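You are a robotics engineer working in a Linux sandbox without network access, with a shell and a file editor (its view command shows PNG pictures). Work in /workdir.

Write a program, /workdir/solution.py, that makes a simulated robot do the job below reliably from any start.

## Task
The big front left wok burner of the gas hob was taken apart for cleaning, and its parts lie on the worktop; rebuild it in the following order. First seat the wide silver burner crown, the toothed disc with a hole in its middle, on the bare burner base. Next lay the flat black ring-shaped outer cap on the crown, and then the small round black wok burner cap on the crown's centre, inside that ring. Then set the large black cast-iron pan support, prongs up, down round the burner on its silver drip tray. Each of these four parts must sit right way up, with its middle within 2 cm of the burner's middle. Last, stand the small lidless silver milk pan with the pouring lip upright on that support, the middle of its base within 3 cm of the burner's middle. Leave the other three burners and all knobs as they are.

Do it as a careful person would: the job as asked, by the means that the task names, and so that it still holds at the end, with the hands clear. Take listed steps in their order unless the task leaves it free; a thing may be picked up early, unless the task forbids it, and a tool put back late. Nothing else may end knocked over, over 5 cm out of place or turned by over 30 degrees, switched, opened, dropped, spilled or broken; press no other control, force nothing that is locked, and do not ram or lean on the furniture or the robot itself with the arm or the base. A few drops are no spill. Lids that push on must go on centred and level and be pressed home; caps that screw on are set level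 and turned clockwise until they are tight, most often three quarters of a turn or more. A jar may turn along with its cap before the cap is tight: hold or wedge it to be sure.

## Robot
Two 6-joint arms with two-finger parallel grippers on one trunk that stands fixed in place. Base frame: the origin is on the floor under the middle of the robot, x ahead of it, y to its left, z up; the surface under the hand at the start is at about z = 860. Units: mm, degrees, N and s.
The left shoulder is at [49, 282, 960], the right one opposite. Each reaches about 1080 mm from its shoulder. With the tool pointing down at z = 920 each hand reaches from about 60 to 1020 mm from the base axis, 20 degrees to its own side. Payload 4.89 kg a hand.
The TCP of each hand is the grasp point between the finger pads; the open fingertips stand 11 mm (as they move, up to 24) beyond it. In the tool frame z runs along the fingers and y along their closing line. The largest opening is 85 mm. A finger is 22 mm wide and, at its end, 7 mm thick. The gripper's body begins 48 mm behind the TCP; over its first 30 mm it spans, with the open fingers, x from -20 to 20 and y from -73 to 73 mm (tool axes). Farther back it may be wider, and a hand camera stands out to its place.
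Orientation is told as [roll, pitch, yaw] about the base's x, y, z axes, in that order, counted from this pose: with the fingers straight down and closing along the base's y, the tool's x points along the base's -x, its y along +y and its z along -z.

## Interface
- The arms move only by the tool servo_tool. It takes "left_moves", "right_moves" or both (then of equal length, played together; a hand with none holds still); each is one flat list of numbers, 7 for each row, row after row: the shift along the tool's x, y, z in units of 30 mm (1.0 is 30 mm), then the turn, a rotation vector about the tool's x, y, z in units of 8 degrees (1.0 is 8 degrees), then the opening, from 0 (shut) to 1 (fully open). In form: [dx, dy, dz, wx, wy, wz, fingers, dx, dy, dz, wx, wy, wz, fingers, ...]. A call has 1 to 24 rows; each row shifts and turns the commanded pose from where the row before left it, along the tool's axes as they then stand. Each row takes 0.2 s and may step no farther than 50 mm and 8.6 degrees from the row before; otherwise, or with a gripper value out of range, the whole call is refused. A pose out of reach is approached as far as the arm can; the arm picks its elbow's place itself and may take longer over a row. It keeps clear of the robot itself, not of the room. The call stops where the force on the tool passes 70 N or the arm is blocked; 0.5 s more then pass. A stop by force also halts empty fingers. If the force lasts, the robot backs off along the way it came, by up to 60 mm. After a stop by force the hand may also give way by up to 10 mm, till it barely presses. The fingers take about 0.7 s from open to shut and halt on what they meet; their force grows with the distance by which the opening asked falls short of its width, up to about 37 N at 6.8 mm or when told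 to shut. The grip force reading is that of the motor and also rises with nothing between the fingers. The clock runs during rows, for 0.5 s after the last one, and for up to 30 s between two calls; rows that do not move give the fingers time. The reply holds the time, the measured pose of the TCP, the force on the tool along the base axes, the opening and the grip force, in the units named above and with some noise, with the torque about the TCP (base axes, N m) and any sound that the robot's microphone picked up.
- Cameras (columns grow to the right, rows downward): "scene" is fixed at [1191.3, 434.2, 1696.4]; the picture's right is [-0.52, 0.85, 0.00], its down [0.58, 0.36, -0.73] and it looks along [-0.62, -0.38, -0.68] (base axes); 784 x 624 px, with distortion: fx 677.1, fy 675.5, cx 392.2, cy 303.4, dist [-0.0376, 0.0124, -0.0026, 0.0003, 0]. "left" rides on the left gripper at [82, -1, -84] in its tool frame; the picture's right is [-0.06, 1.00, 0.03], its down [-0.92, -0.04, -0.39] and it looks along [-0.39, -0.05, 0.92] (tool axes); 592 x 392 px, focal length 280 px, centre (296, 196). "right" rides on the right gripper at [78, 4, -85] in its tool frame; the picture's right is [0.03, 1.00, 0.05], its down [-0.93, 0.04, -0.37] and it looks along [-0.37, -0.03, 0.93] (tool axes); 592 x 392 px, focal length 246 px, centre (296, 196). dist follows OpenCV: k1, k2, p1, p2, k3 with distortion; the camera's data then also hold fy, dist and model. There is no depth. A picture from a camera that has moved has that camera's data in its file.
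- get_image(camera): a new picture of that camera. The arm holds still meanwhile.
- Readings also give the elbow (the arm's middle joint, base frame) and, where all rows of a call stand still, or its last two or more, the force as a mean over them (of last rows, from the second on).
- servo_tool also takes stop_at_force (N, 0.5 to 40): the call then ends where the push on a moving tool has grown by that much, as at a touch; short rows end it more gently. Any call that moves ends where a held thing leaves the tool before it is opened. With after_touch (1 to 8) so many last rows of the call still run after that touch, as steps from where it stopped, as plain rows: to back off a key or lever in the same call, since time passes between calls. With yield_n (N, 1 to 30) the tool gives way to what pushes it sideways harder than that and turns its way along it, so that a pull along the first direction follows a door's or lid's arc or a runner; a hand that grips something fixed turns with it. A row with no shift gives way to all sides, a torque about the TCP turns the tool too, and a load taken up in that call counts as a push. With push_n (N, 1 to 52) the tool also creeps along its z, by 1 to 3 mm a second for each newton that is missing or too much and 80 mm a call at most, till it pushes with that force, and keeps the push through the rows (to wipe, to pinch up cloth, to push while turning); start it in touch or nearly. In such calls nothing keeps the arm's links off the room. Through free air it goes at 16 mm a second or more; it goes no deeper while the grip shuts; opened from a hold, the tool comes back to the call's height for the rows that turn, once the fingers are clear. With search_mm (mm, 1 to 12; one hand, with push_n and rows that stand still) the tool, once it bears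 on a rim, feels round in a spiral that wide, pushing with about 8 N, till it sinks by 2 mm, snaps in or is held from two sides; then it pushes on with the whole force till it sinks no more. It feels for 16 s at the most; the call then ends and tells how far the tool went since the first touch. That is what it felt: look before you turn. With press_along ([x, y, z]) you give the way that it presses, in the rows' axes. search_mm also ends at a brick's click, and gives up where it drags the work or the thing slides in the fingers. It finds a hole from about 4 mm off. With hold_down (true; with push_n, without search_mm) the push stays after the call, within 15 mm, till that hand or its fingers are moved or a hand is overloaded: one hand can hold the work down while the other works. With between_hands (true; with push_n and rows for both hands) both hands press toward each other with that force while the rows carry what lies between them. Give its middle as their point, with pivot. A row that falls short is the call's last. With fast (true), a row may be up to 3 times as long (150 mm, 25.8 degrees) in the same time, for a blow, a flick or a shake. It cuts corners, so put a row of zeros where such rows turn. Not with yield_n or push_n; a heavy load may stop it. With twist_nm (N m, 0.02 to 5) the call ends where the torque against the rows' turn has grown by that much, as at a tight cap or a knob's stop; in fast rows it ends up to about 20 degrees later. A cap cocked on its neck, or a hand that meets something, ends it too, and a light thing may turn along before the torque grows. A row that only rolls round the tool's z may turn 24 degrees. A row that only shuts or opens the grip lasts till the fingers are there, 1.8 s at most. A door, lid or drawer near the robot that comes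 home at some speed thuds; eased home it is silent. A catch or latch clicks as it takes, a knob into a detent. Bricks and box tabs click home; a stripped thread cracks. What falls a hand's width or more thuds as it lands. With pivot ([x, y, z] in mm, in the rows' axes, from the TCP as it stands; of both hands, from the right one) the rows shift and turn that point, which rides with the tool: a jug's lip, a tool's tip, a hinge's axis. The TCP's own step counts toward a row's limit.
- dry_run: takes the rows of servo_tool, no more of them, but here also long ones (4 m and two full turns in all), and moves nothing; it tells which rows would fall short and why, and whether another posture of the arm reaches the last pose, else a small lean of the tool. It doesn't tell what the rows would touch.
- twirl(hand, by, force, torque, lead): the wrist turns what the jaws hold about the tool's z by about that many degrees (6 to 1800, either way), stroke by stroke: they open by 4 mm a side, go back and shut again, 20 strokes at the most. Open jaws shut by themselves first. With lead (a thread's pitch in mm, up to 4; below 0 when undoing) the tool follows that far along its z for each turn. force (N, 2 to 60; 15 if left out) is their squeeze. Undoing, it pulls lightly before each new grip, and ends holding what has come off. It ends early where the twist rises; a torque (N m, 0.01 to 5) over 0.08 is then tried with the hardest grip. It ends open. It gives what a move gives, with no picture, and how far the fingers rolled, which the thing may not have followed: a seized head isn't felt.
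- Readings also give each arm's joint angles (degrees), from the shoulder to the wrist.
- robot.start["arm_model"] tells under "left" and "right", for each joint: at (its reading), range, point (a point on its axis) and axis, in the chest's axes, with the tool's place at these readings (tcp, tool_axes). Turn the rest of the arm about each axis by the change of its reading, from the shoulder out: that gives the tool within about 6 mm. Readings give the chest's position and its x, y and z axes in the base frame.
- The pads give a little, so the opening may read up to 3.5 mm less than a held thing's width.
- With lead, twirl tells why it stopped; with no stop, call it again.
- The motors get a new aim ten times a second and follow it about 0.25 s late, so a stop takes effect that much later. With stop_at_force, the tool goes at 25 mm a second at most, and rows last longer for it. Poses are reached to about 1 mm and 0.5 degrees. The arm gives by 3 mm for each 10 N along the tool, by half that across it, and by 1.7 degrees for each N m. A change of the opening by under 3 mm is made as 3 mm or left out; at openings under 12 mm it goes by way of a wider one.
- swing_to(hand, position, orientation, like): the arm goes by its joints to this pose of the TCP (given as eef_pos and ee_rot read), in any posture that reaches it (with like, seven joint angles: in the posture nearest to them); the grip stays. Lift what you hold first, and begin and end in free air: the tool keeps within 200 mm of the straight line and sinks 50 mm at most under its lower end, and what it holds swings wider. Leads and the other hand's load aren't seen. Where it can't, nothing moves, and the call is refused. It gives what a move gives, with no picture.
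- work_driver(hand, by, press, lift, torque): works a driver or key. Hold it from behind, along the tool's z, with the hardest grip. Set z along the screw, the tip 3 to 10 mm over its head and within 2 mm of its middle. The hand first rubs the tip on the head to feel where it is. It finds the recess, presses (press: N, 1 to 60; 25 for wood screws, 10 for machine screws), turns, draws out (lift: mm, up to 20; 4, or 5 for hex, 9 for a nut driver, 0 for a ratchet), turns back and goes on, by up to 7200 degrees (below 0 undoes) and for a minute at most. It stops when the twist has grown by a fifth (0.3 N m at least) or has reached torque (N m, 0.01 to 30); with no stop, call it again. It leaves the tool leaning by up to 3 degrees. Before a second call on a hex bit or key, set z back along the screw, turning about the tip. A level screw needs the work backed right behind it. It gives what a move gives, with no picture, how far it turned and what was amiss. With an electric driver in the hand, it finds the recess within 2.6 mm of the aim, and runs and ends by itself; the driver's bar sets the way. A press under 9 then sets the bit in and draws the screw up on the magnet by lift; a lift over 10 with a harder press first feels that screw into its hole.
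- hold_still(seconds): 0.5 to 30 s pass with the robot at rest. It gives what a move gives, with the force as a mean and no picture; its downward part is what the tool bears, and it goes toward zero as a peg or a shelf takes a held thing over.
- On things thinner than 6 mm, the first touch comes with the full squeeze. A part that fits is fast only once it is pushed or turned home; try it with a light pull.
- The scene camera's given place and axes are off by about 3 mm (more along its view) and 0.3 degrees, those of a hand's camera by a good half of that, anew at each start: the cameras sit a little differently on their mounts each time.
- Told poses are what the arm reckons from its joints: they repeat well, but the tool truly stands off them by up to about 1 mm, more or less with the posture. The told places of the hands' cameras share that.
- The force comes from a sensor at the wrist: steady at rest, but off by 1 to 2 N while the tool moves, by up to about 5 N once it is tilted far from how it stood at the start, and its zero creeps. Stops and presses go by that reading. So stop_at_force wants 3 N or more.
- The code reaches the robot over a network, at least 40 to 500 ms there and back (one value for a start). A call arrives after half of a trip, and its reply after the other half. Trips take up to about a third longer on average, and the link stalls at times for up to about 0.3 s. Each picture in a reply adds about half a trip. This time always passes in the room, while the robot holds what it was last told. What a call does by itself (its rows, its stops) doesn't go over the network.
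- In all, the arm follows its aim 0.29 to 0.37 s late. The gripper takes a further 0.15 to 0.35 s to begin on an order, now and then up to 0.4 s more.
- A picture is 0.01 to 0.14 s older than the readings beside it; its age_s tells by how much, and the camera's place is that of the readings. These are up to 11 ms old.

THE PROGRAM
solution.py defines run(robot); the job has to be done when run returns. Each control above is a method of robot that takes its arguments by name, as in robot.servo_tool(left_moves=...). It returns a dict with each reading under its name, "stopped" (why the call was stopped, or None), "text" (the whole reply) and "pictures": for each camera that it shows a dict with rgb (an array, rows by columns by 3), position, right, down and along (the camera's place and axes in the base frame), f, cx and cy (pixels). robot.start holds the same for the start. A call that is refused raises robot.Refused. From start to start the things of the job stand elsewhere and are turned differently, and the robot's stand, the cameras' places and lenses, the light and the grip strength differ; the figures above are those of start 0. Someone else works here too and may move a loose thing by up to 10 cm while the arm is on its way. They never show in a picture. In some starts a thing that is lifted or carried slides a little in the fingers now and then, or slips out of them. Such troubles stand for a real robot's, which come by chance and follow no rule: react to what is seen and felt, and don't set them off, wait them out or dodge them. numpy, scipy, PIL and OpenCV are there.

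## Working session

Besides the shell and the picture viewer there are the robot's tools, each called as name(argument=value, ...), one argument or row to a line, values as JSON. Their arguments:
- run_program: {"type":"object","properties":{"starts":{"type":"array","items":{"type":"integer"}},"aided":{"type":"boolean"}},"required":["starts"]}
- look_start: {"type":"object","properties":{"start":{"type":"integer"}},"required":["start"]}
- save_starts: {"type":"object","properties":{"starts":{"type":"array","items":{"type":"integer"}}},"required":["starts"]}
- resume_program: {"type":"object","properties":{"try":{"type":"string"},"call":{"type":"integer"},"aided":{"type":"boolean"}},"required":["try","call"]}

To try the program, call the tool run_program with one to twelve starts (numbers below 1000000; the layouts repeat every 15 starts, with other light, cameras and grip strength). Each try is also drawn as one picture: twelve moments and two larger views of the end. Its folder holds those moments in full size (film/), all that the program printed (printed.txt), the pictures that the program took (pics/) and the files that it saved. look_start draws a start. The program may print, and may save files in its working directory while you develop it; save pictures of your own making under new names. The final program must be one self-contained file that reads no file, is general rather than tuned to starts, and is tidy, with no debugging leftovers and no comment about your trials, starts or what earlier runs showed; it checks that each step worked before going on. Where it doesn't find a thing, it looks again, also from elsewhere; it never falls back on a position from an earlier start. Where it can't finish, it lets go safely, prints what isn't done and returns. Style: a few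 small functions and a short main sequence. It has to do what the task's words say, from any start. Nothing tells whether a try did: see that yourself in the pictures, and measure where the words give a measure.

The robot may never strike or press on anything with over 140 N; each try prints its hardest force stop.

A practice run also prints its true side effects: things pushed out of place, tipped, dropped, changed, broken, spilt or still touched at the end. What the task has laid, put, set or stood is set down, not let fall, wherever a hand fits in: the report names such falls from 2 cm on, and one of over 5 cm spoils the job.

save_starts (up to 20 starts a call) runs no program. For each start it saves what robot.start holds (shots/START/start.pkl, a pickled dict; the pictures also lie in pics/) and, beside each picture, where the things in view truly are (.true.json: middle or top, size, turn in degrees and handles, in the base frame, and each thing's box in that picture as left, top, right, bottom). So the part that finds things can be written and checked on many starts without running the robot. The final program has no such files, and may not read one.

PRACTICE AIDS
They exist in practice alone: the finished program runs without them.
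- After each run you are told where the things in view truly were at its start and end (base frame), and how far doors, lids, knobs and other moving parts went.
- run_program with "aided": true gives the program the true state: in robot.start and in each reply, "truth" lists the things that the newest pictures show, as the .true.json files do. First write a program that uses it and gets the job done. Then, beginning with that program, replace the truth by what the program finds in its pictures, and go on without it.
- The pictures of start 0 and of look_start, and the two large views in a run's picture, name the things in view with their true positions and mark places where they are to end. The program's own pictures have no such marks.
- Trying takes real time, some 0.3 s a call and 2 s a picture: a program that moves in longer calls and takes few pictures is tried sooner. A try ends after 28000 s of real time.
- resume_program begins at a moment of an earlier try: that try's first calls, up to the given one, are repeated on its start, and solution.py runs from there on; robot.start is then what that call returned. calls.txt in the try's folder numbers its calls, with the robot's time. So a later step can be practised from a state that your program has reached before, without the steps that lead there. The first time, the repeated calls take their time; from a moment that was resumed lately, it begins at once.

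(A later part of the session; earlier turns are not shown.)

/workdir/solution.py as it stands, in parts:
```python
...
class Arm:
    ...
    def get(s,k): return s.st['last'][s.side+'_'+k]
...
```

```bash
cd /workdir; cat > dev/a1.py <<'E'
import itertools, json
from dataclasses import dataclass
import cv2
import numpy as np
from scipy.spatial.transform import Rotation

UP = np.array([0.0, 0.0, 1.0])
FINGERS_DOWN = np.diag([-1.0, 1.0, -1.0])

@dataclass(frozen=True)
class Grip:
    radius: float
    height: float
    depth: float
    width: float
    opening: float
    sides: tuple = tuple(range(0, 360, 15))
    twists: tuple = (90, -90)
    leans: tuple = (0, 5, -5, 10, -10, 15, -15, 20, -20)

CROWN,RING,CAP,SUP,PAN,BASE='wok burner crown','ring-shaped outer burner cap','wok burner cap','large pan support','milk pan','wok burner base'
GRIPS={CROWN:Grip(36.5,15,9,37.5,60),RING:Grip(47.3,2,1.5,25.5,42,leans=(0,4,-4,8,-8)),CAP:Grip(0,6,3.5,60,74),
 SUP:Grip(77.5,50,20,57.5,80,sides=(45,135,225,315)),PAN:Grip(103,61,21,24.8,55,sides=(0,),twists=(0,),leans=(-38,))}
SEAT={CROWN:0,RING:17,CAP:19.5,SUP:-12,PAN:43.5}
OVER={CROWN:20,RING:40,CAP:40,SUP:42,PAN:62}

def heading(degrees):
    return np.array([np.cos(np.radians(degrees)), np.sin(np.radians(degrees)), 0.0])
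def bearing(v):
    return np.degrees(np.arctan2(v[1], v[0]))
def wrap(degrees, period=360):
    return (degrees + period / 2) % period - period / 2
def turn(vector):
    return Rotation.from_rotvec(vector, degrees=True).as_matrix()
def tool_axes(yaw, lean=0.0):
    return turn(UP * yaw) @ turn([0, -lean, 0]) @ FINGERS_DOWN
def finger_length(gap):
    return np.interp(gap, [12, 24, 35, 45, 60, 70, 85], [24.2, 23.8, 22.9, 21.7, 18.8, 16.2, 10.7])

class Hand:
    def __init__(self, robot, side):
        self.robot, self.side, self.state = robot, side, robot.start
        self.base = np.add(robot.start["arm_model"][side]["point"][0], robot.start["chest position"])
        self.opening = 85.0
    def read(self, name):
        return np.array(self.state[f"{self.side}_{name}"])
    @property
    def pose(self):
        return self.read("eef_pos"), Rotation.from_euler("xyz", self.read("ee_rot"), degrees=True).as_matrix() @ FINGERS_DOWN
    def posture(self, point, axes):
        wrist = point - 242 * axes[:, 2] - self.base
        plane = bearing(wrist) + np.sign(self.base[1]) * np.degrees(np.arcsin(min(1, 134 / np.hypot(*wrist[:2]))))
        link = np.cross(axes[:, 2], heading(plane + 90))
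        link /= np.linalg.norm(link)
        forearm = wrist - 100 * link
        return plane, np.hypot(forearm @ heading(plane), forearm[2]), bearing(-link @ axes)
    def reaches(self, point, axes):
        _, span, roll = self.posture(point, axes)
        return 300 < span < 813 and abs(roll) < 166
    def send(self, rows, **stop):
        for first in range(0, len(rows), 24):
            moves = [float(v) for row in rows[first:first + 24] for v in (*row, self.opening / 85)]
            self.state = self.robot.servo_tool(**{f"{self.side}_moves": moves}, **stop)
            LAST[0]=self.state
            if self.state["stopped"]:
                log('   STOP',self.state['stopped'][:70])
                return False
        return True
    def go(self, point, axes, step=40.0, **stop):
        here, now = self.pose
        yaws, tilts = [], []
        for p, r in ((here, now), (point, axes)):
            plane = self.posture(p, r)[0]
            yaws.append(plane + wrap(bearing(r[:, 1]) - 90 - plane))
            tilts.append(Rotation.from_matrix(tool_axes(yaws[-1]).T @ r).as_rotvec(degrees=True))
        angle = abs(yaws[1] - yaws[0]) + np.linalg.norm(tilts[1] - tilts[0])
        count = int(max(np.linalg.norm(point - here) / step, angle / 8)) + 1
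        rows = []
        for yaw, tilt in zip(np.linspace(*yaws, count + 1)[1:], np.linspace(*tilts, count + 1)[1:]):
            then = tool_axes(yaw) @ turn(tilt)
            rows.append([*(now.T @ (point - here) / count / 30), *Rotation.from_matrix(now.T @ then).as_rotvec(degrees=True) / 8])
            now = then
        return self.send(rows + [[0] * 6], **stop)
    def shift(self, by, **how):
        point, axes = self.pose
        return self.go(point + by, axes, **how)
    def set_fingers(self, opening):
        self.opening = min(opening, 85.0)
        self.send([[0] * 6])

LAST=[None]
def log(*a):
    with open('log.txt','a') as f: print(*a,file=f)
def truth(n):
    t=LAST[0]['truth']; t=t['things'] if isinstance(t,dict) else t
    return {x['name']:x for x in t}.get(n)
def where(n):
    t=truth(n); c=np.array(t['centre']); c[2]-={CROWN:14.2,RING:2.1,CAP:4.5,SUP:27.8,PAN:49.2}[n]
    if n==PAN: c+=-heading(t['yaw'])*76+heading(t['yaw']+90)*3
    return c,t['yaw']
def show(h,tag,n):
    t=truth(n) or {}
    log(tag,h.state['time_s'],h.read('eef_pos'),'F',h.read('ft_force'),'gap',h.read('finger_gap'),h.read('finger_force'),'| TRUE',t.get('centre'),t.get('yaw'),'tilt',t.get('tilt'))
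N=[0]
def snap(h,tag):
    r=h.robot.get_image(camera=h.side); LAST[0]=r; p=r['pictures'][h.side]; N[0]+=1
    np.savez_compressed(f'v{N[0]:03d}.npz',meta=json.dumps(dict(tag=tag,side=h.side,truth=r['truth'],gap=float(h.read('finger_gap')))),tcp=h.pose[0],axes=h.pose[1],**p)
def grasp_pose(g,c,side,twist,lean):
    axes=tool_axes(side+twist,lean)
    return c+heading(side)*g.radius+UP*g.height-axes[:,2]*(finger_length(g.width)-g.depth),axes
def plan(hands,n,c,yaw,B,lugs):
    g=GRIPS[n]; best=None
    for h,twist,lean in itertools.product(hands,g.twists,g.leans):
        def options(c,sides):
            for s in sides:
                p,R=grasp_pose(g,c,s,twist,lean)
                if h.reaches(p,R):
                    _,span,roll=h.posture(p,R)
                    yield max(0,span-780)*0.3+abs(roll)*0.03+max(0,abs(roll)-100)*0.2,s
        a=min(options(c+UP*40,yaw+np.array(g.sides)),default=None)
        b=min(options(B+UP*OVER[n],np.arange(0,360,5) if n not in(RING,CAP) else [s for s in np.arange(0,360,5) if abs(wrap(s-lugs-45,90))<12]),default=None)
        if a and b:
            cost=a[0]+b[0]+abs(lean)*(3 if n==RING else 1)
            if best is None or cost<best[0]: best=(cost,h,twist,lean,a[1],b[1])
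    return best
def view(h,c,height,yaw,lean,side,tag):
    R=tool_axes(yaw,lean)
    d=R@np.array([-0.2,0,0.98])
    p=c+heading(yaw+90)*side+d*height/d[2]-R@np.array([80,0,-84.])
    while not h.reaches(p,R): p=p-heading(bearing(p-h.base))*5
    h.go(p,R); snap(h,tag)
def run(robot):
    LAST[0]=robot.start
    L,Rr=hands=[Hand(robot,s) for s in('left','right')]
    B=np.array(truth(BASE)['top'])
    rng=np.random.default_rng(int(robot.start['left_eef_pos'][0]*10))
    Rr.go(np.array([500,-350,1230.]),tool_axes(0)); snap(Rr,'survey')
    L.go(np.array([500,250,1230.]),tool_axes(0)); snap(L,'survey')
    L.go(np.array([760,200,1180.]),tool_axes(0)); snap(L,'survey')
    for s in(-60,60): view(L,B,210,-15,0,s,'base')
    for n in GRIPS:
        log('=====',n); g=GRIPS[n]
        for attempt in range(3):
            c,yaw=where(n); pl=plan(hands,n,c,yaw,B,truth(CROWN)['yaw']+7)
            if pl is None: log('NO PLAN'); return
            h=pl[1]; o=L if h is Rr else Rr
            o.go(np.array([450,np.sign(o.base[1])*450,1200]),tool_axes(0))
            h.opening=85
            for s in(-55,55): view(h,c,{SUP:260,PAN:300}.get(n,220),h.posture(c,tool_axes(0))[0],0,s,'pair '+n)
            for k in range(6):
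                c,yaw=where(n); pl=plan([h],n,c,yaw,B,truth(CROWN)['yaw']+7)
                if pl is None: log('NO PLAN'); return
                _,h,twist,lean,s0,s1=pl
                p,R=grasp_pose(g,c,s0,twist,lean)
                q=p+UP*70
                while not h.reaches(q,R): q=q-heading(bearing(q-h.base))*5
                h.go(q,R); snap(h,'pre '+n)
                if np.linalg.norm(where(n)[0]-c)<2 and k: break
            log('plan',h.side,pl[2:],'tilt',truth(n)['tilt'],c)
            if truth(n)['tilt']>5: return
            h.opening=g.opening; h.go(p+UP*35,R)
            if n in(RING,CAP):
                h.go(p+UP*6,R,step=10); h.go(p-UP*12,R,step=1.2,stop_at_force=4)
                z=h.pose[0][2]-finger_length(g.opening)*np.cos(np.radians(lean))-11*abs(np.sin(np.radians(lean)))
                log('surface',z)
                p[2]+=z-c[2]+(11*abs(np.sin(np.radians(lean))) if n==RING else 0); h.go(p,R)
            else: h.go(p,R,step=5,stop_at_force=6)
            show(h,'at',n); h.set_fingers(0); show(h,'shut',n)
            if abs(h.read('finger_gap')-g.width)>4: h.set_fingers(g.opening); h.shift(UP*100); continue
            h.shift(UP*15,step=5); show(h,'lift',n); snap(h,'held '+n)
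            P,Q=grasp_pose(g,B+UP*OVER[n],s1,twist,lean)
            q=h.pose[0]; q[2]=max(P[2],B[2]+40+q[2]-15-c[2])
            while not h.reaches(q,R): q=q-heading(bearing(q-h.base))*5
            ok=h.go(q,R,step=20) and h.go(P,Q,step=30)
            show(h,'over',n); snap(h,'over '+n)
            if not ok or h.read('finger_gap')<g.width-6:
                h.state=robot.hold_still(seconds=2); LAST[0]=robot.get_image(camera='scene'); show(h,'LOST',n); h.shift(UP*40); continue
            goal=B+UP*SEAT[n]
            if n in(RING,CAP): goal[:2]=where(CROWN)[0][:2]
            off=heading(rng.uniform(0,360))*rng.uniform(0,{CROWN:5,RING:4,CAP:2.5,SUP:5,PAN:5}[n])*ERR
            d=goal+off-where(n)[0]
            h.go(h.pose[0]+d*[1,1,0],Q); h.shift(UP*(d[2]+14),step=5,stop_at_force=8); show(h,'near',n)
            off=where(n)[0]-goal
            h.shift(-UP*20,step=1.2,stop_at_force={SUP:10,PAN:8}.get(n,5)); show(h,'down',n); snap(h,'down '+n)
            dz=where(n)[0][2]-goal[2]
            h.set_fingers(g.width+10); show(h,'open',n)
            h.go(h.pose[0]-Q[:,2]*35,Q,step=10); h.opening=85
            if n==PAN: h.shift(-Q[:,2]*50); snap(h,'placed '+n)
            else:
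                for s in(-50,50): view(h,B,230,h.posture(B,tool_axes(0))[0],0,s,'placed '+n)
            log('RESULT',n[-10:],'lean',lean,'off',off[:2].round(1),'touch dz',round(dz,1),'end',(where(n)[0]-goal).round(1),'tilt',truth(n)['tilt'])
            break
    Rr.go(np.array([500,-400,1200.]),tool_axes(0))
ERR=1
E
cp dev/a1.py solution.py
```

```text
(no output)
```

run_program(
  starts=[0,1,2,3,4,5,6,7,8,9,10,12],
  aided=true,
)

```text
start 0: the program ran to its end; ended at 205 s after 148 calls; force stops 0; side effects: none; picture: runs/006_start0/film.png
truly, at the start (base frame, mm): wok burner crown middle [454.0, 104.0, 874.0], turned 91.0 degrees; wok burner base top [876.0, 67.0, 930.0], turned -96.0 degrees; ring-shaped outer burner cap middle [581.0, -158.0, 862.0], turned 73.0 degrees; wok burner head top [454.0, 104.0, 880.0], turned 91.0 degrees; wok burner cap middle [418.0, -177.0, 864.0], turned 114.0 degrees; large pan support middle [540.0, 337.0, 888.0], turned -118.0 degrees; wok burner drip tray top [876.0, 67.0, 918.0], turned -96.0 degrees; milk pan middle [462.0, -460.0, 909.0], turned -84.0 degrees; wok burner top [540.0, 337.0, 915.0], turned -117.0 degrees; battery middle [794.0, 347.0, 891.0], turned -68.0 degrees; back right burner knob middle [756.0, -206.0, 939.0], turned to 0.0 degrees (shut 0.0, open 180.0); back left burner knob middle [763.0, -146.0, 939.0], turned to 0.0 degrees (shut 0.0, open 180.0); battery drawer middle [791.0, 88.0, 876.0], slid to 0.0 (shut 0.0, open 82.0); small burner knob middle [750.0, -267.0, 939.0], turned to 0.0 degrees (shut 0.0, open 180.0); back right burner knob top middle [756.0, -206.0, 926.0], slid to -0.0 (shut 0.0, open 3.0); back left burner knob top middle [763.0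, -146.0, 926.0], slid to -0.0 (shut 0.0, open 3.0)
truly, at the end (base frame, mm): wok burner crown middle [877.0, 71.0, 947.0], turned 161.0 degrees; wok burner base top [876.0, 67.0, 930.0], turned -96.0 degrees; ring-shaped outer burner cap middle [881.0, 65.0, 961.0], turned 146.0 degrees; wok burner head top [877.0, 71.0, 953.0], turned 161.0 degrees; wok burner cap middle [878.0, 70.0, 960.0], turned 123.0 degrees; large pan support middle [873.0, 69.0, 947.0], turned -105.0 degrees; wok burner drip tray top [876.0, 67.0, 918.0], turned -96.0 degrees; milk pan middle [870.0, -5.0, 1025.0], turned -95.0 degrees; wok burner top [873.0, 70.0, 975.0], turned -104.0 degrees; small burner knob middle [750.0, -267.0, 939.0], turned to 0.0 degrees (shut 0.0, open 180.0); sponge middle [534.0, 657.0, 876.0]; small burner knob top middle [750.0, -267.0, 926.0], slid to -0.0 (shut 0.0, open 3.0); back right burner knob middle [756.0, -206.0, 939.0], turned to 0.0 degrees (shut 0.0, open 180.0); back right burner knob top middle [756.0, -206.0, 926.0], slid to -0.0 (shut 0.0, open 3.0); back left burner knob middle [763.0, -146.0, 939.0], turned to 0.0 degrees (shut 0.0, open 180.0)
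truly, parts that move: back right burner knob turns from 0 (shut) to 180 (open) degrees: 0 at the start, 0 to 0 on the way, 0 at the end; back left burner knob turns from 0 (shut) to 180 (open) degrees: 0 at the start, 0 to 0 on the way, 0 at the end; battery drawer slides from 0 (shut) to 82 (open) mm: 0 at the start, 0 to 0 on the way, 0 at the end; small burner knob turns from 0 (shut) to 180 (open) degrees: 0 at the start, 0 to 0 on the way, 0 at the end; back right burner knob top slides from 0 (shut) to 3 (open) mm: -0 at the start, -0 to -0 on the way, -0 at the end; back left burner knob top slides from 0 (shut) to 3 (open) mm: -0 at the start, -0 to -0 on the way, -0 at the end; wok burner knob turns from 0 (shut) to 180 (open) degrees: 0 at the start, 0 to 0 on the way, 0 at the end; small burner knob top slides from 0 (shut) to 3 (open) mm: -0 at the start, -0 to -0 on the way, -0 at the end

start 1: the program ran to its end; ended at 320 s after 243 calls; force stops 0; side effects: none; picture: runs/006_start1/film.png
truly, at the start (base frame, mm): wok burner crown middle [517.0, 194.0, 877.0], turned -91.0 degrees; wok burner base top [877.0, 282.0, 933.0], turned -84.0 degrees; ring-shaped outer burner cap middle [492.0, -33.0, 865.0], turned 78.0 degrees; wok burner head top [517.0, 194.0, 882.0], turned -91.0 degrees; wok burner cap middle [522.0, -175.0, 867.0], turned -102.0 degrees; large pan support middle [482.0, 418.0, 890.0], turned -152.0 degrees; wok burner drip tray top [877.0, 282.0, 921.0], turned -84.0 degrees; milk pan middle [667.0, -387.0, 912.0], turned -79.0 degrees; wok burner top [482.0, 418.0, 918.0], turned -151.0 degrees; back right burner knob middle [816.0, -10.0, 941.0], turned to 0.0 degrees (shut 0.0, open 180.0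); small burner knob middle [822.0, -70.0, 941.0], turned to 0.0 degrees (shut 0.0, open 180.0); back left burner knob middle [810.0, 51.0, 941.0], turned to 0.0 degrees (shut 0.0, open 180.0); back right burner knob top middle [816.0, -10.0, 929.0], slid to -0.0 (shut 0.0, open 3.0); small burner knob top middle [822.0, -70.0, 929.0], slid to -0.0 (shut 0.0, open 3.0); back left burner knob top middle [810.0, 51.0, 929.0], slid to -0.0 (shut 0.0, open 3.0); battery middle [771.0, 457.0, 893.0], turned -99.0 degrees
truly, at the end (base frame, mm): wok burner crown middle [943.0, 510.0, 877.0], turned -88.0 degrees; wok burner base top [877.0, 282.0, 933.0], turned -84.0 degrees; ring-shaped outer burner cap middle [942.0, 511.0, 882.0], turned -5.0 degrees; wok burner head top [943.0, 510.0, 882.0], turned -88.0 degrees; wok burner cap middle [943.0, 511.0, 887.0], turned -92.0 degrees; large pan support middle [876.0, 283.0, 948.0], turned -150.0 degrees; wok burner drip tray top [877.0, 282.0, 921.0], turned -84.0 degrees; milk pan middle [837.0, 219.0, 1025.0], turned -120.0 degrees; wok burner top [876.0, 283.0, 976.0], turned -149.0 degrees; measuring jug middle [575.0, -631.0, 935.0], turned -126.0 degrees; battery middle [771.0, 457.0, 893.0], turned -99.0 degrees; sponge middle [410.0, 760.0, 879.0]
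truly, parts that move: back right burner knob turns from 0 (shut) to 180 (open) degrees: 0 at the start, 0 to 0 on the way, 0 at the end; small burner knob turns from 0 (shut) to 180 (open) degrees: 0 at the start, 0 to 0 on the way, 0 at the end; back left burner knob turns from 0 (shut) to 180 (open) degrees: 0 at the start, 0 to 0 on the way, 0 at the end; back right burner knob top slides from 0 (shut) to 3 (open) mm: -0 at the start, -0 to -0 on the way, -0 at the end; small burner knob top slides from 0 (shut) to 3 (open) mm: -0 at the start, -0 to -0 on the way, -0 at the end; back left burner knob top slides from 0 (shut) to 3 (open) mm: -0 at the start, -0 to -0 on the way, -0 at the end; wok burner knob turns from 0 (shut) to 180 (open) degrees: 0 at the start, 0 to 0 on the way, 0 at the end; wok burner knob top slides from 0 (shut) to 3 (open) mm: -0 at the start, -0 to -0 on the way, -0 at the end

start 2: the program ran to its end; ended at 253 s after 148 calls; force stops 0; side effects: none; picture: runs/006_start2/film.png
truly, at the start (base frame, mm): wok burner crown middle [623.0, 165.0, 867.0], turned 161.0 degrees; wok burner base top [881.0, 134.0, 923.0], turned -90.0 degrees; ring-shaped outer burner cap middle [522.0, -94.0, 855.0], turned 91.0 degrees; wok burner head top [623.0, 165.0, 872.0], turned 161.0 degrees; wok burner cap middle [641.0, -218.0, 857.0], turned -85.0 degrees; large pan support middle [494.0, 380.0, 880.0], turned -178.0 degrees; wok burner drip tray top [881.0, 134.0, 911.0], turned -90.0 degrees; milk pan middle [601.0, -557.0, 902.0], turned -98.0 degrees; wok burner top [494.0, 380.0, 908.0], turned -177.0 degrees; back right burner knob middle [793.0, -151.0, 932.0], turned to 0.0 degrees (shut 0.0, open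 180.0); back left burner knob middle [792.0, -90.0, 932.0], turned to 0.0 degrees (shut 0.0, open 180.0); back right burner knob top middle [793.0, -151.0, 919.0], slid to -0.0 (shut 0.0, open 3.0); small burner knob middle [793.0, -212.0, 932.0], turned to 0.0 degrees (shut 0.0, open 180.0); back left burner knob top middle [792.0, -90.0, 919.0], slid to -0.0 (shut 0.0, open 3.0); small burner knob top middle [793.0, -212.0, 919.0], slid to -0.0 (shut 0.0, open 3.0); wok burner knob middle [792.0, -29.0, 932.0], turned to 0.0 degrees (shut 0.0, open 180.0)
truly, at the end (base frame, mm): wok burner crown middle [879.0, 131.0, 940.0], turned -174.0 degrees; wok burner base top [881.0, 134.0, 923.0], turned -90.0 degrees; ring-shaped outer burner cap middle [879.0, 131.0, 945.0], turned 171.0 degrees; wok burner head top [879.0, 131.0, 945.0], turned -174.0 degrees; wok burner cap middle [878.0, 131.0, 950.0], turned -70.0 degrees; large pan support middle [879.0, 134.0, 938.0], turned 150.0 degrees; wok burner drip tray top [881.0, 134.0, 911.0], turned -90.0 degrees; milk pan middle [861.0, 62.0, 1015.0], turned -100.0 degrees; wok burner top [879.0, 134.0, 966.0], turned 151.0 degrees; sponge middle [505.0, 670.0, 869.0]; small burner knob middle [793.0, -212.0, 932.0], turned to 0.0 degrees (shut 0.0, open 180.0); small burner knob top middle [793.0, -212.0, 919.0], slid to -0.0 (shut 0.0, open 3.0)
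truly, parts that move: back right burner knob turns from 0 (shut) to 180 (open) degrees: 0 at the start, 0 to 0 on the way, 0 at the end; back left burner knob turns from 0 (shut) to 180 (open) degrees: 0 at the start, 0 to 0 on the way, 0 at the end; back right burner knob top slides from 0 (shut) to 3 (open) mm: -0 at the start, -0 to -0 on the way, -0 at the end; small burner knob turns from 0 (shut) to 180 (open) degrees: 0 at the start, 0 to 0 on the way, 0 at the end; back left burner knob top slides from 0 (shut) to 3 (open) mm: -0 at the start, -0 to -0 on the way, -0 at the end; small burner knob top slides from 0 (shut) to 3 (open) mm: -0 at the start, -0 to -0 on the way, -0 at the end; wok burner knob turns from 0 (shut) to 180 (open) degrees: 0 at the start, 0 to 0 on the way, 0 at the end; battery drawer slides from 0 (shut) to 82 (open) mm: 0 at the start, 0 to 0 on the way, 0 at the end

start 3: the program ran to its end; ended at 206 s after 148 calls; force stops 0; side effects: none; picture: runs/006_start3/film.png
truly, at the start (base frame, mm): wok burner crown middle [591.0, 361.0, 871.0], turned -157.0 degrees; wok burner base top [853.0, 287.0, 927.0], turned -83.0 degrees; ring-shaped outer burner cap middle [621.0, 49.0, 859.0], turned -152.0 degrees; wok burner head top [591.0, 361.0, 877.0], turned -157.0 degrees; wok burner cap middle [439.0, 66.0, 861.0], turned 54.0 degrees; large pan support middle [512.0, 537.0, 885.0], turned 99.0 degrees; wok burner drip tray top [853.0, 287.0, 915.0], turned -83.0 degrees; milk pan middle [565.0, -426.0, 906.0], turned -70.0 degrees; wok burner top [512.0, 537.0, 912.0], turned 100.0 degrees; battery middle [734.0, 469.0, 888.0], turned -112.0 degrees; battery middle [775.0, 580.0, 888.0],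 turned -88.0 degrees; back right burner knob middle [796.0, -6.0, 936.0], turned to 0.0 degrees (shut 0.0, open 180.0); small burner knob middle [803.0, -66.0, 936.0], turned to 0.0 degrees (shut 0.0, open 180.0); battery drawer middle [766.0, 289.0, 873.0], slid to 0.0 (shut 0.0, open 82.0); back right burner knob top middle [796.0, -6.0, 923.0], slid to -0.0 (shut 0.0, open 3.0); small burner knob top middle [803.0, -66.0, 923.0], slid to -0.0 (shut 0.0, open 3.0)
truly, at the end (base frame, mm): wok burner crown middle [947.0, 352.0, 935.0], turned 162.0 degrees; wok burner base top [853.0, 287.0, 927.0], turned -83.0 degrees; ring-shaped outer burner cap middle [973.0, 313.0, 942.0], turned 163.0 degrees; wok burner head top [948.0, 352.0, 940.0], turned 162.0 degrees; wok burner cap middle [991.0, 310.0, 941.0], turned 49.0 degrees; large pan support middle [877.0, 322.0, 962.0], turned 25.0 degrees; wok burner drip tray top [853.0, 287.0, 915.0], turned -83.0 degrees; milk pan middle [554.0, 110.0, 906.0], turned -75.0 degrees; wok burner top [873.0, 321.0, 989.0], turned 26.0 degrees; battery middle [734.0, 469.0, 888.0], turned -112.0 degrees; measuring jug middle [620.0, -738.0, 929.0], turned -60.0 degrees
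truly, parts that move: back right burner knob turns from 0 (shut) to 180 (open) degrees: 0 at the start, 0 to 0 on the way, 0 at the end; small burner knob turns from 0 (shut) to 180 (open) degrees: 0 at the start, 0 to 0 on the way, 0 at the end; battery drawer slides from 0 (shut) to 82 (open) mm: 0 at the start, 0 to 0 on the way, 0 at the end; back right burner knob top slides from 0 (shut) to 3 (open) mm: -0 at the start, -0 to -0 on the way, -0 at the end; small burner knob top slides from 0 (shut) to 3 (open) mm: -0 at the start, -0 to -0 on the way, -0 at the end; wok burner knob turns from 0 (shut) to 180 (open) degrees: 0 at the start, 0 to 0 on the way, 0 at the end; wok burner knob top slides from 0 (shut) to 3 (open) mm: -0 at the start, -0 to -0 on the way, -0 at the end; back left burner knob turns from 0 (shut) to 180 (open) degrees: 0 at the start, 0 to 0 on the way, 0 at the end

start 4: the program ran to its end; ended at 233 s after 170 calls; force stops 0; side effects: none; picture: runs/006_start4/film.png
truly, at the start (base frame, mm): wok burner crown middle [517.0, 190.0, 876.0], turned -84.0 degrees; wok burner base top [855.0, 219.0, 931.0], turned -88.0 degrees; ring-shaped outer burner cap middle [573.0, 10.0, 864.0], turned 128.0 degrees; wok burner head top [517.0, 190.0, 881.0], turned -84.0 degrees; wok burner cap middle [439.0, -218.0, 866.0], turned 66.0 degrees; large pan support middle [563.0, 377.0, 889.0], turned -178.0 degrees; wok burner drip tray top [855.0, 219.0, 919.0], turned -88.0 degrees; milk pan middle [498.0, -467.0, 911.0], turned -71.0 degrees; wok burner top [563.0, 377.0, 917.0], turned -177.0 degrees; small burner knob middle [774.0, -129.0, 940.0], turned to 0.0 degrees (shut 0.0, open 180.0); back right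 burner knob middle [772.0, -68.0, 940.0], turned to 0.0 degrees (shut 0.0, open 180.0); small burner knob top middle [774.0, -129.0, 927.0], slid to -0.0 (shut 0.0, open 3.0); back right burner knob top middle [772.0, -68.0, 927.0], slid to -0.0 (shut 0.0, open 3.0); back left burner knob middle [771.0, -7.0, 940.0], turned to 0.0 degrees (shut 0.0, open 180.0); battery drawer middle [768.0, 229.0, 878.0], slid to 0.0 (shut 0.0, open 82.0); back left burner knob top middle [771.0, -7.0, 927.0], slid to -0.0 (shut 0.0, open 3.0)
truly, at the end (base frame, mm): wok burner crown middle [854.0, 218.0, 946.0], turned -67.0 degrees; wok burner base top [855.0, 219.0, 931.0], turned -88.0 degrees; ring-shaped outer burner cap middle [860.0, 214.0, 960.0], turned 146.0 degrees; wok burner head top [854.0, 218.0, 951.0], turned -67.0 degrees; wok burner cap middle [853.0, 217.0, 956.0], turned 114.0 degrees; large pan support middle [854.0, 219.0, 947.0], turned 135.0 degrees; wok burner drip tray top [855.0, 219.0, 919.0], turned -88.0 degrees; milk pan middle [839.0, 146.0, 1024.0], turned -99.0 degrees; wok burner top [854.0, 219.0, 975.0], turned 136.0 degrees; measuring jug middle [508.0, -715.0, 934.0], turned -126.0 degrees; battery middle [733.0, 526.0, 892.0], turned -22.0 degrees
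truly, parts that move: small burner knob turns from 0 (shut) to 180 (open) degrees: 0 at the start, 0 to 0 on the way, 0 at the end; back right burner knob turns from 0 (shut) to 180 (open) degrees: 0 at the start, 0 to 0 on the way, 0 at the end; small burner knob top slides from 0 (shut) to 3 (open) mm: -0 at the start, -0 to -0 on the way, -0 at the end; back right burner knob top slides from 0 (shut) to 3 (open) mm: -0 at the start, -0 to -0 on the way, -0 at the end; back left burner knob turns from 0 (shut) to 180 (open) degrees: 0 at the start, 0 to 0 on the way, 0 at the end; battery drawer slides from 0 (shut) to 82 (open) mm: 0 at the start, 0 to 0 on the way, 0 at the end; back left burner knob top slides from 0 (shut) to 3 (open) mm: -0 at the start, -0 to -0 on the way, -0 at the end; wok burner knob turns from 0 (shut) to 180 (open) degrees: 0 at the start, 0 to 0 on the way, 0 at the end

start 5: the program ran to its end; ended at 323 s after 208 calls; force stops 0; side effects: none; picture: runs/006_start5/film.png
truly, at the start (base frame, mm): wok burner crown middle [541.0, 110.0, 882.0], turned -30.0 degrees; wok burner base top [877.0, 96.0, 937.0], turned -93.0 degrees; ring-shaped outer burner cap middle [565.0, -89.0, 869.0], turned 75.0 degrees; wok burner head top [541.0, 110.0, 887.0], turned -30.0 degrees; wok burner cap middle [592.0, -283.0, 872.0], turned -67.0 degrees; large pan support middle [537.0, 311.0, 895.0], turned 2.0 degrees; wok burner drip tray top [877.0, 96.0, 925.0], turned -93.0 degrees; milk pan middle [457.0, -500.0, 917.0], turned -111.0 degrees; wok burner top [537.0, 311.0, 923.0], turned 3.0 degrees; small burner knob middle [770.0, -244.0, 946.0], turned to 0.0 degrees (shut 0.0, open 180.0); back right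 burner knob middle [773.0, -183.0, 946.0], turned to 0.0 degrees (shut 0.0, open 180.0); small burner knob top middle [770.0, -244.0, 933.0], slid to -0.0 (shut 0.0, open 3.0); back right burner knob top middle [773.0, -183.0, 933.0], slid to -0.0 (shut 0.0, open 3.0); back left burner knob middle [776.0, -122.0, 946.0], turned to 0.0 degrees (shut 0.0, open 180.0); back left burner knob top middle [776.0, -122.0, 933.0], slid to -0.0 (shut 0.0, open 3.0); wok burner knob middle [779.0, -61.0, 946.0], turned to 0.0 degrees (shut 0.0, open 180.0)
truly, at the end (base frame, mm): wok burner crown middle [877.0, 95.0, 952.0], turned 29.0 degrees; wok burner base top [877.0, 96.0, 937.0], turned -93.0 degrees; ring-shaped outer burner cap middle [877.0, 96.0, 957.0], turned 76.0 degrees; wok burner head top [877.0, 95.0, 957.0], turned 29.0 degrees; wok burner cap middle [877.0, 96.0, 962.0], turned -43.0 degrees; large pan support middle [877.0, 96.0, 953.0], turned -20.0 degrees; wok burner drip tray top [877.0, 96.0, 925.0], turned -93.0 degrees; milk pan middle [872.0, 22.0, 1030.0], turned -95.0 degrees; wok burner top [877.0, 96.0, 981.0], turned -19.0 degrees; sponge middle [495.0, 621.0, 884.0]; small burner knob middle [770.0, -244.0, 946.0], turned to 0.0 degrees (shut 0.0, open 180.0); small burner knob top middle [770.0, -244.0, 933.0], slid to -0.0 (shut 0.0, open 3.0); back right burner knob middle [773.0, -183.0, 946.0], turned to 0.0 degrees (shut 0.0, open 180.0); back right burner knob top middle [773.0, -183.0, 933.0], slid to -0.0 (shut 0.0, open 3.0)
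truly, parts that move: small burner knob turns from 0 (shut) to 180 (open) degrees: 0 at the start, 0 to 0 on the way, 0 at the end; back right burner knob turns from 0 (shut) to 180 (open) degrees: 0 at the start, 0 to 0 on the way, 0 at the end; small burner knob top slides from 0 (shut) to 3 (open) mm: -0 at the start, -0 to -0 on the way, -0 at the end; back right burner knob top slides from 0 (shut) to 3 (open) mm: -0 at the start, -0 to -0 on the way, -0 at the end; back left burner knob turns from 0 (shut) to 180 (open) degrees: 0 at the start, 0 to 0 on the way, 0 at the end; back left burner knob top slides from 0 (shut) to 3 (open) mm: -0 at the start, -0 to -0 on the way, -0 at the end; wok burner knob turns from 0 (shut) to 180 (open) degrees: 0 at the start, 0 to 0 on the way, 0 at the end; battery drawer slides from 0 (shut) to 82 (open) mm: 0 at the start, 0 to 0 on the way, 0 at the end

start 6: the program ran to its end; ended at 213 s after 148 calls; force stops 0; side effects: none; picture: runs/006_start6/film.png
truly, at the start (base frame, mm): wok burner crown middle [511.0, 187.0, 878.0], turned -76.0 degrees; wok burner base top [882.0, 271.0, 934.0], turned -85.0 degrees; ring-shaped outer burner cap middle [518.0, -18.0, 866.0], turned 172.0 degrees; wok burner head top [511.0, 187.0, 883.0], turned -76.0 degrees; wok burner cap middle [500.0, -150.0, 868.0], turned -53.0 degrees; large pan support middle [492.0, 485.0, 891.0], turned 90.0 degrees; wok burner drip tray top [882.0, 271.0, 922.0], turned -85.0 degrees; milk pan middle [659.0, -273.0, 913.0], turned -83.0 degrees; wok burner top [492.0, 485.0, 919.0], turned 91.0 degrees; battery middle [745.0, 520.0, 894.0], turned -106.0 degrees; battery drawer middle [795.0, 276.0, 880.0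], slid to 0.0 (shut 0.0, open 82.0); wok burner knob middle [806.0, 102.0, 943.0], turned to 0.0 degrees (shut 0.0, open 180.0); wok burner knob top middle [806.0, 102.0, 930.0], slid to -0.0 (shut 0.0, open 3.0); battery middle [822.0, 530.0, 894.0], turned -127.0 degrees
truly, at the end (base frame, mm): wok burner crown middle [883.0, 267.0, 951.0], turned -64.0 degrees; wok burner base top [882.0, 271.0, 934.0], turned -85.0 degrees; ring-shaped outer burner cap middle [894.0, 266.0, 963.0], turned -150.0 degrees; wok burner head top [884.0, 267.0, 956.0], turned -64.0 degrees; wok burner cap middle [884.0, 266.0, 961.0], turned -19.0 degrees; large pan support middle [878.0, 275.0, 953.0], turned 50.0 degrees; wok burner drip tray top [882.0, 271.0, 922.0], turned -85.0 degrees; milk pan middle [840.0, 207.0, 1030.0], turned -119.0 degrees; wok burner top [877.0, 276.0, 980.0], turned 51.0 degrees; battery middle [745.0, 520.0, 894.0], turned -106.0 degrees
truly, parts that move: battery drawer slides from 0 (shut) to 82 (open) mm: 0 at the start, 0 to 0 on the way, 0 at the end; wok burner knob turns from 0 (shut) to 180 (open) degrees: 0 at the start, 0 to 0 on the way, 0 at the end; wok burner knob top slides from 0 (shut) to 3 (open) mm: -0 at the start, -0 to -0 on the way, -0 at the end; back left burner knob turns from 0 (shut) to 180 (open) degrees: 0 at the start, 0 to 0 on the way, 0 at the end; back left burner knob top slides from 0 (shut) to 3 (open) mm: -0 at the start, -0 to -0 on the way, -0 at the end; back right burner knob turns from 0 (shut) to 180 (open) degrees: 0 at the start, 0 to 0 on the way, 0 at the end; back right burner knob top slides from 0 (shut) to 3 (open) mm: -0 at the start, -0 to -0 on the way, -0 at the end; small burner knob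 turns from 0 (shut) to 180 (open) degrees: -0 at the start, -0 to -0 on the way, 0 at the end

start 7: the program ran to its end; ended at 225 s after 167 calls; force stops 0; side effects: none; picture: runs/006_start7/film.png
truly, at the start (base frame, mm): wok burner crown middle [480.0, 138.0, 870.0], turned 126.0 degrees; wok burner base top [867.0, 243.0, 926.0], turned -85.0 degrees; ring-shaped outer burner cap middle [495.0, -23.0, 858.0], turned -68.0 degrees; wok burner head top [480.0, 138.0, 875.0], turned 126.0 degrees; wok burner cap middle [553.0, -149.0, 860.0], turned 149.0 degrees; large pan support middle [560.0, 404.0, 884.0], turned 164.0 degrees; wok burner drip tray top [867.0, 243.0, 914.0], turned -85.0 degrees; milk pan middle [654.0, -437.0, 905.0], turned -70.0 degrees; wok burner top [560.0, 404.0, 912.0], turned 165.0 degrees; battery middle [765.0, 428.0, 886.0], turned -128.0 degrees; battery drawer middle [780.0, 248.0, 872.0], slid to 0.0 (shut 0.0, open 82.0); wok burner knob middle [791.0, 74.0, 935.0], turned to 0.0 degrees (shut 0.0, open 180.0); battery middle [765.0, 517.0, 886.0], turned -102.0 degrees; wok burner knob top middle [791.0, 74.0, 922.0], slid to -0.0 (shut 0.0, open 3.0); back left burner knob middle [796.0, 13.0, 935.0], turned to 0.0 degrees (shut 0.0, open 180.0); small burner knob middle [806.0, -108.0, 935.0], turned to 0.0 degrees (shut 0.0, open 180.0)
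truly, at the end (base frame, mm): wok burner crown middle [868.0, 244.0, 940.0], turned 145.0 degrees; wok burner base top [867.0, 243.0, 926.0], turned -85.0 degrees; ring-shaped outer burner cap middle [868.0, 245.0, 945.0], turned -35.0 degrees; wok burner head top [868.0, 244.0, 945.0], turned 145.0 degrees; wok burner cap middle [867.0, 243.0, 950.0], turned -155.0 degrees; large pan support middle [869.0, 240.0, 943.0], turned 135.0 degrees; wok burner drip tray top [867.0, 243.0, 914.0], turned -85.0 degrees; milk pan middle [839.0, 170.0, 1019.0], turned -111.0 degrees; wok burner top [869.0, 239.0, 971.0], turned 136.0 degrees; sponge middle [497.0, 678.0, 872.0]; battery middle [765.0, 428.0, 886.0], turned -128.0 degrees
truly, parts that move: battery drawer slides from 0 (shut) to 82 (open) mm: 0 at the start, 0 to 0 on the way, 0 at the end; wok burner knob turns from 0 (shut) to 180 (open) degrees: 0 at the start, 0 to 0 on the way, 0 at the end; wok burner knob top slides from 0 (shut) to 3 (open) mm: -0 at the start, -0 to -0 on the way, -0 at the end; back left burner knob turns from 0 (shut) to 180 (open) degrees: 0 at the start, 0 to 0 on the way, 0 at the end; small burner knob turns from 0 (shut) to 180 (open) degrees: 0 at the start, 0 to 0 on the way, 0 at the end; back left burner knob top slides from 0 (shut) to 3 (open) mm: -0 at the start, -0 to -0 on the way, -0 at the end; back right burner knob turns from 0 (shut) to 180 (open) degrees: 0 at the start, 0 to 0 on the way, 0 at the end; back right burner knob top slides from 0 (shut) to 3 (open) mm: -0 at the start, -0 to -0 on the way, -0 at the end

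start 8: the program ran to its end; ended at 269 s after 148 calls; force stops 0; side effects: none; picture: runs/006_start8/film.png
truly, at the start (base frame, mm): wok burner crown middle [464.0, 201.0, 874.0], turned 84.0 degrees; wok burner base top [884.0, 131.0, 930.0], turned -91.0 degrees; ring-shaped outer burner cap middle [616.0, 9.0, 862.0], turned 44.0 degrees; wok burner head top [464.0, 201.0, 880.0], turned 84.0 degrees; wok burner cap middle [654.0, -257.0, 865.0], turned 120.0 degrees; large pan support middle [547.0, 402.0, 888.0], turned 81.0 degrees; wok burner drip tray top [884.0, 131.0, 918.0], turned -91.0 degrees; milk pan middle [578.0, -489.0, 909.0], turned -74.0 degrees; wok burner top [547.0, 402.0, 915.0], turned 82.0 degrees; battery middle [779.0, 319.0, 891.0], turned -140.0 degrees; battery middle [794.0, 417.0, 891.0], turned -118.0 degrees; small burner knob middle [789.0, -213.0, 939.0], turned to 0.0 degrees (shut 0.0, open 180.0); back right burner knob middle [790.0, -152.0, 939.0], turned to 0.0 degrees (shut 0.0, open 180.0); small burner knob top middle [789.0, -213.0, 926.0], slid to -0.0 (shut 0.0, open 3.0); back right burner knob top middle [790.0, -152.0, 926.0], slid to -0.0 (shut 0.0, open 3.0); back left burner knob middle [791.0, -91.0, 939.0], turned to 0.0 degrees (shut 0.0, open 180.0)
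truly, at the end (base frame, mm): wok burner crown middle [884.0, 131.0, 944.0], turned 120.0 degrees; wok burner base top [884.0, 131.0, 930.0], turned -91.0 degrees; ring-shaped outer burner cap middle [881.0, 134.0, 956.0], turned -13.0 degrees; wok burner head top [884.0, 131.0, 950.0], turned 120.0 degrees; wok burner cap middle [882.0, 130.0, 958.0], turned 156.0 degrees; large pan support middle [881.0, 131.0, 948.0], turned 64.0 degrees; milk pan middle [868.0, 54.0, 1023.0], turned -100.0 degrees; wok burner top [880.0, 130.0, 975.0], turned 65.0 degrees; sponge middle [533.0, 598.0, 876.0]; small burner knob middle [789.0, -213.0, 939.0], turned to 0.0 degrees (shut 0.0, open 180.0); small burner knob top middle [789.0, -213.0, 926.0], slid to -0.0 (shut 0.0, open 3.0)
truly, parts that move: small burner knob turns from 0 (shut) to 180 (open) degrees: 0 at the start, 0 to 0 on the way, 0 at the end; back right burner knob turns from 0 (shut) to 180 (open) degrees: 0 at the start, 0 to 0 on the way, 0 at the end; small burner knob top slides from 0 (shut) to 3 (open) mm: -0 at the start, -0 to -0 on the way, -0 at the end; back right burner knob top slides from 0 (shut) to 3 (open) mm: -0 at the start, -0 to -0 on the way, -0 at the end; back left burner knob turns from 0 (shut) to 180 (open) degrees: 0 at the start, 0 to 0 on the way, 0 at the end; battery drawer slides from 0 (shut) to 82 (open) mm: 0 at the start, 0 to 0 on the way, 0 at the end; wok burner knob turns from 0 (shut) to 180 (open) degrees: 0 at the start, 0 to 0 on the way, 0 at the end; wok burner knob top slides from 0 (shut) to 3 (open) mm: -0 at the start, -0 to -0 on the way, -0 at the end

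start 9: the program ran to its end; ended at 224 s after 170 calls; force stops 0; side effects: none; picture: runs/006_start9/film.png
truly, at the start (base frame, mm): wok burner crown middle [574.0, 144.0, 865.0], turned -1.0 degrees; wok burner base top [904.0, 201.0, 920.0], turned -88.0 degrees; ring-shaped outer burner cap middle [635.0, -60.0, 852.0], turned -64.0 degrees; wok burner head top [574.0, 144.0, 870.0], turned -1.0 degrees; wok burner cap middle [501.0, -354.0, 855.0], turned -69.0 degrees; large pan support middle [507.0, 423.0, 878.0], turned 128.0 degrees; wok burner drip tray top [904.0, 201.0, 908.0], turned -88.0 degrees; milk pan middle [685.0, -491.0, 900.0], turned -75.0 degrees; wok burner top [507.0, 423.0, 906.0], turned 129.0 degrees; small burner knob middle [828.0, -147.0, 929.0], turned to 0.0 degrees (shut 0.0, open 180.0); small burner knob top middle [828.0, -147.0, 916.0], slid to -0.0 (shut 0.0, open 3.0); back right burner knob middle [825.0, -86.0, 929.0], turned to 0.0 degrees (shut 0.0, open 180.0); back right burner knob top middle [825.0, -86.0, 916.0], slid to -0.0 (shut 0.0, open 3.0); back left burner knob middle [823.0, -25.0, 929.0], turned to 0.0 degrees (shut 0.0, open 180.0); back left burner knob top middle [823.0, -25.0, 916.0], slid to -0.0 (shut 0.0, open 3.0); wok burner knob middle [821.0, 36.0, 929.0], turned to 0.0 degrees (shut 0.0, open 180.0)
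truly, at the end (base frame, mm): wok burner crown middle [904.0, 202.0, 935.0], turned 44.0 degrees; wok burner base top [904.0, 201.0, 920.0], turned -88.0 degrees; ring-shaped outer burner cap middle [902.0, 201.0, 940.0], turned -104.0 degrees; wok burner head top [904.0, 202.0, 940.0], turned 44.0 degrees; wok burner cap middle [903.0, 201.0, 945.0], turned -15.0 degrees; large pan support middle [905.0, 202.0, 936.0], turned 155.0 degrees; wok burner drip tray top [904.0, 201.0, 908.0], turned -88.0 degrees; milk pan middle [875.0, 133.0, 1013.0], turned -110.0 degrees; wok burner top [905.0, 202.0, 964.0], turned 156.0 degrees; measuring jug middle [552.0, -715.0, 923.0], turned -142.0 degrees; sponge middle [513.0, 745.0, 867.0]
truly, parts that move: small burner knob turns from 0 (shut) to 180 (open) degrees: 0 at the start, 0 to 0 on the way, 0 at the end; small burner knob top slides from 0 (shut) to 3 (open) mm: -0 at the start, -0 to -0 on the way, -0 at the end; back right burner knob turns from 0 (shut) to 180 (open) degrees: 0 at the start, 0 to 0 on the way, 0 at the end; back right burner knob top slides from 0 (shut) to 3 (open) mm: -0 at the start, -0 to -0 on the way, -0 at the end; back left burner knob turns from 0 (shut) to 180 (open) degrees: 0 at the start, 0 to 0 on the way, 0 at the end; back left burner knob top slides from 0 (shut) to 3 (open) mm: -0 at the start, -0 to -0 on the way, -0 at the end; wok burner knob turns from 0 (shut) to 180 (open) degrees: 0 at the start, 0 to 0 on the way, 0 at the end; battery drawer slides from 0 (shut) to 82 (open) mm: 0 at the start, 0 to 0 on the way, 0 at the end

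start 10: the program ran to its end; ended at 195 s after 148 calls; force stops 0; side effects: none; picture: runs/006_start10/film.png
truly, at the start (base frame, mm): wok burner crown middle [577.0, 17.0, 879.0], turned 112.0 degrees; wok burner base top [909.0, 54.0, 935.0], turned -95.0 degrees; ring-shaped outer burner cap middle [584.0, -138.0, 867.0], turned 96.0 degrees; wok burner head top [577.0, 17.0, 885.0], turned 112.0 degrees; wok burner cap middle [469.0, -322.0, 869.0], turned -156.0 degrees; large pan support middle [658.0, 369.0, 893.0], turned -10.0 degrees; wok burner drip tray top [909.0, 54.0, 923.0], turned -95.0 degrees; milk pan middle [597.0, -529.0, 914.0], turned -80.0 degrees; wok burner top [658.0, 369.0, 920.0], turned -9.0 degrees; back right burner knob middle [793.0, -221.0, 944.0], turned to 0.0 degrees (shut 0.0, open 180.0); small burner knob middle [787.0, -281.0, 944.0], turned to 0.0 degrees (shut 0.0, open 180.0); back right burner knob top middle [793.0, -221.0, 931.0], slid to -0.0 (shut 0.0, open 3.0); small burner knob top middle [787.0, -281.0, 931.0], slid to -0.0 (shut 0.0, open 3.0); back left burner knob middle [798.0, -160.0, 944.0], turned to 0.0 degrees (shut 0.0, open 180.0); back left burner knob top middle [798.0, -160.0, 931.0], slid to -0.0 (shut 0.0, open 3.0); wok burner knob middle [804.0, -100.0, 944.0], turned to 0.0 degrees (shut 0.0, open 180.0)
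truly, at the end (base frame, mm): wok burner crown middle [906.0, 49.0, 952.0], turned 121.0 degrees; wok burner base top [909.0, 54.0, 935.0], turned -95.0 degrees; ring-shaped outer burner cap middle [904.0, 51.0, 964.0], turned 49.0 degrees; wok burner head top [906.0, 48.0, 958.0], turned 121.0 degrees; wok burner cap middle [907.0, 48.0, 962.0], turned -121.0 degrees; large pan support middle [912.0, 54.0, 952.0], turned 15.0 degrees; wok burner drip tray top [909.0, 54.0, 923.0], turned -95.0 degrees; milk pan middle [894.0, -21.0, 1030.0], turned -102.0 degrees; wok burner top [913.0, 54.0, 980.0], turned 16.0 degrees; small burner knob middle [787.0, -281.0, 944.0], turned to 0.0 degrees (shut 0.0, open 180.0); sponge middle [643.0, 600.0, 881.0]; small burner knob top middle [787.0, -281.0, 931.0], slid to -0.0 (shut 0.0, open 3.0); back right burner knob middle [793.0, -221.0, 944.0], turned to 0.0 degrees (shut 0.0, open 180.0); back right burner knob top middle [793.0, -221.0, 931.0], slid to -0.0 (shut 0.0, open 3.0)
truly, parts that move: back right burner knob turns from 0 (shut) to 180 (open) degrees: 0 at the start, 0 to 0 on the way, 0 at the end; small burner knob turns from 0 (shut) to 180 (open) degrees: 0 at the start, 0 to 0 on the way, 0 at the end; back right burner knob top slides from 0 (shut) to 3 (open) mm: -0 at the start, -0 to -0 on the way, -0 at the end; small burner knob top slides from 0 (shut) to 3 (open) mm: -0 at the start, -0 to -0 on the way, -0 at the end; back left burner knob turns from 0 (shut) to 180 (open) degrees: 0 at the start, 0 to 0 on the way, 0 at the end; back left burner knob top slides from 0 (shut) to 3 (open) mm: -0 at the start, -0 to -0 on the way, -0 at the end; wok burner knob turns from 0 (shut) to 180 (open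) degrees: 0 at the start, 0 to 0 on the way, 0 at the end; battery drawer slides from 0 (shut) to 82 (open) mm: 0 at the start, 0 to 0 on the way, 0 at the end

start 12: the program ran to its end; ended at 208 s after 148 calls; force stops 0; side effects: none; picture: runs/006_start12/film.png
truly, at the start (base frame, mm): wok burner crown middle [536.0, 142.0, 871.0], turned 0.0 degrees; wok burner base top [935.0, 165.0, 926.0], turned -93.0 degrees; ring-shaped outer burner cap middle [638.0, -19.0, 858.0], turned -87.0 degrees; wok burner head top [536.0, 142.0, 876.0], turned 0.0 degrees; wok burner cap middle [553.0, -152.0, 861.0], turned 62.0 degrees; large pan support middle [599.0, 350.0, 884.0], turned 161.0 degrees; wok burner drip tray top [935.0, 165.0, 914.0], turned -93.0 degrees; milk pan middle [552.0, -410.0, 906.0], turned -85.0 degrees; wok burner top [599.0, 350.0, 912.0], turned 162.0 degrees
truly, at the end (base frame, mm): wok burner crown middle [1098.0, 361.0, 871.0], turned 112.0 degrees; wok burner base top [935.0, 165.0, 926.0], turned -93.0 degrees; ring-shaped outer burner cap middle [1105.0, 474.0, 858.0], turned 19.0 degrees; wok burner head top [1098.0, 361.0, 876.0], turned 112.0 degrees; wok burner cap middle [994.0, 241.0, 926.0], turned 66.0 degrees; large pan support middle [938.0, 165.0, 949.0], turned -154.0 degrees; wok burner drip tray top [935.0, 165.0, 914.0], turned -93.0 degrees; milk pan middle [900.0, 97.0, 1021.0], turned -115.0 degrees; wok burner top [938.0, 163.0, 977.0], turned -153.0 degrees; sponge middle [594.0, 709.0, 873.0]
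truly, parts that move: battery drawer slides from 0 (shut) to 82 (open) mm: 0 at the start, 0 to 0 on the way, 0 at the end; wok burner knob turns from 0 (shut) to 180 (open) degrees: 0 at the start, 0 to 0 on the way, 0 at the end; wok burner knob top slides from 0 (shut) to 3 (open) mm: -0 at the start, -0 to -0 on the way, -0 at the end; back left burner knob turns from 0 (shut) to 180 (open) degrees: 0 at the start, 0 to 0 on the way, 0 at the end; back left burner knob top slides from 0 (shut) to 3 (open) mm: -0 at the start, -0 to -0 on the way, -0 at the end; back right burner knob turns from 0 (shut) to 180 (open) degrees: 0 at the start, 0 to 0 on the way, 0 at the end; back right burner knob top slides from 0 (shut) to 3 (open) mm: -0 at the start, -0 to -0 on the way, -0 at the end; left middle cupboard door turns from 0 (shut) to 108 (open) degrees: 0 at the start, 0 to 0 on the way, 0 at the end
```

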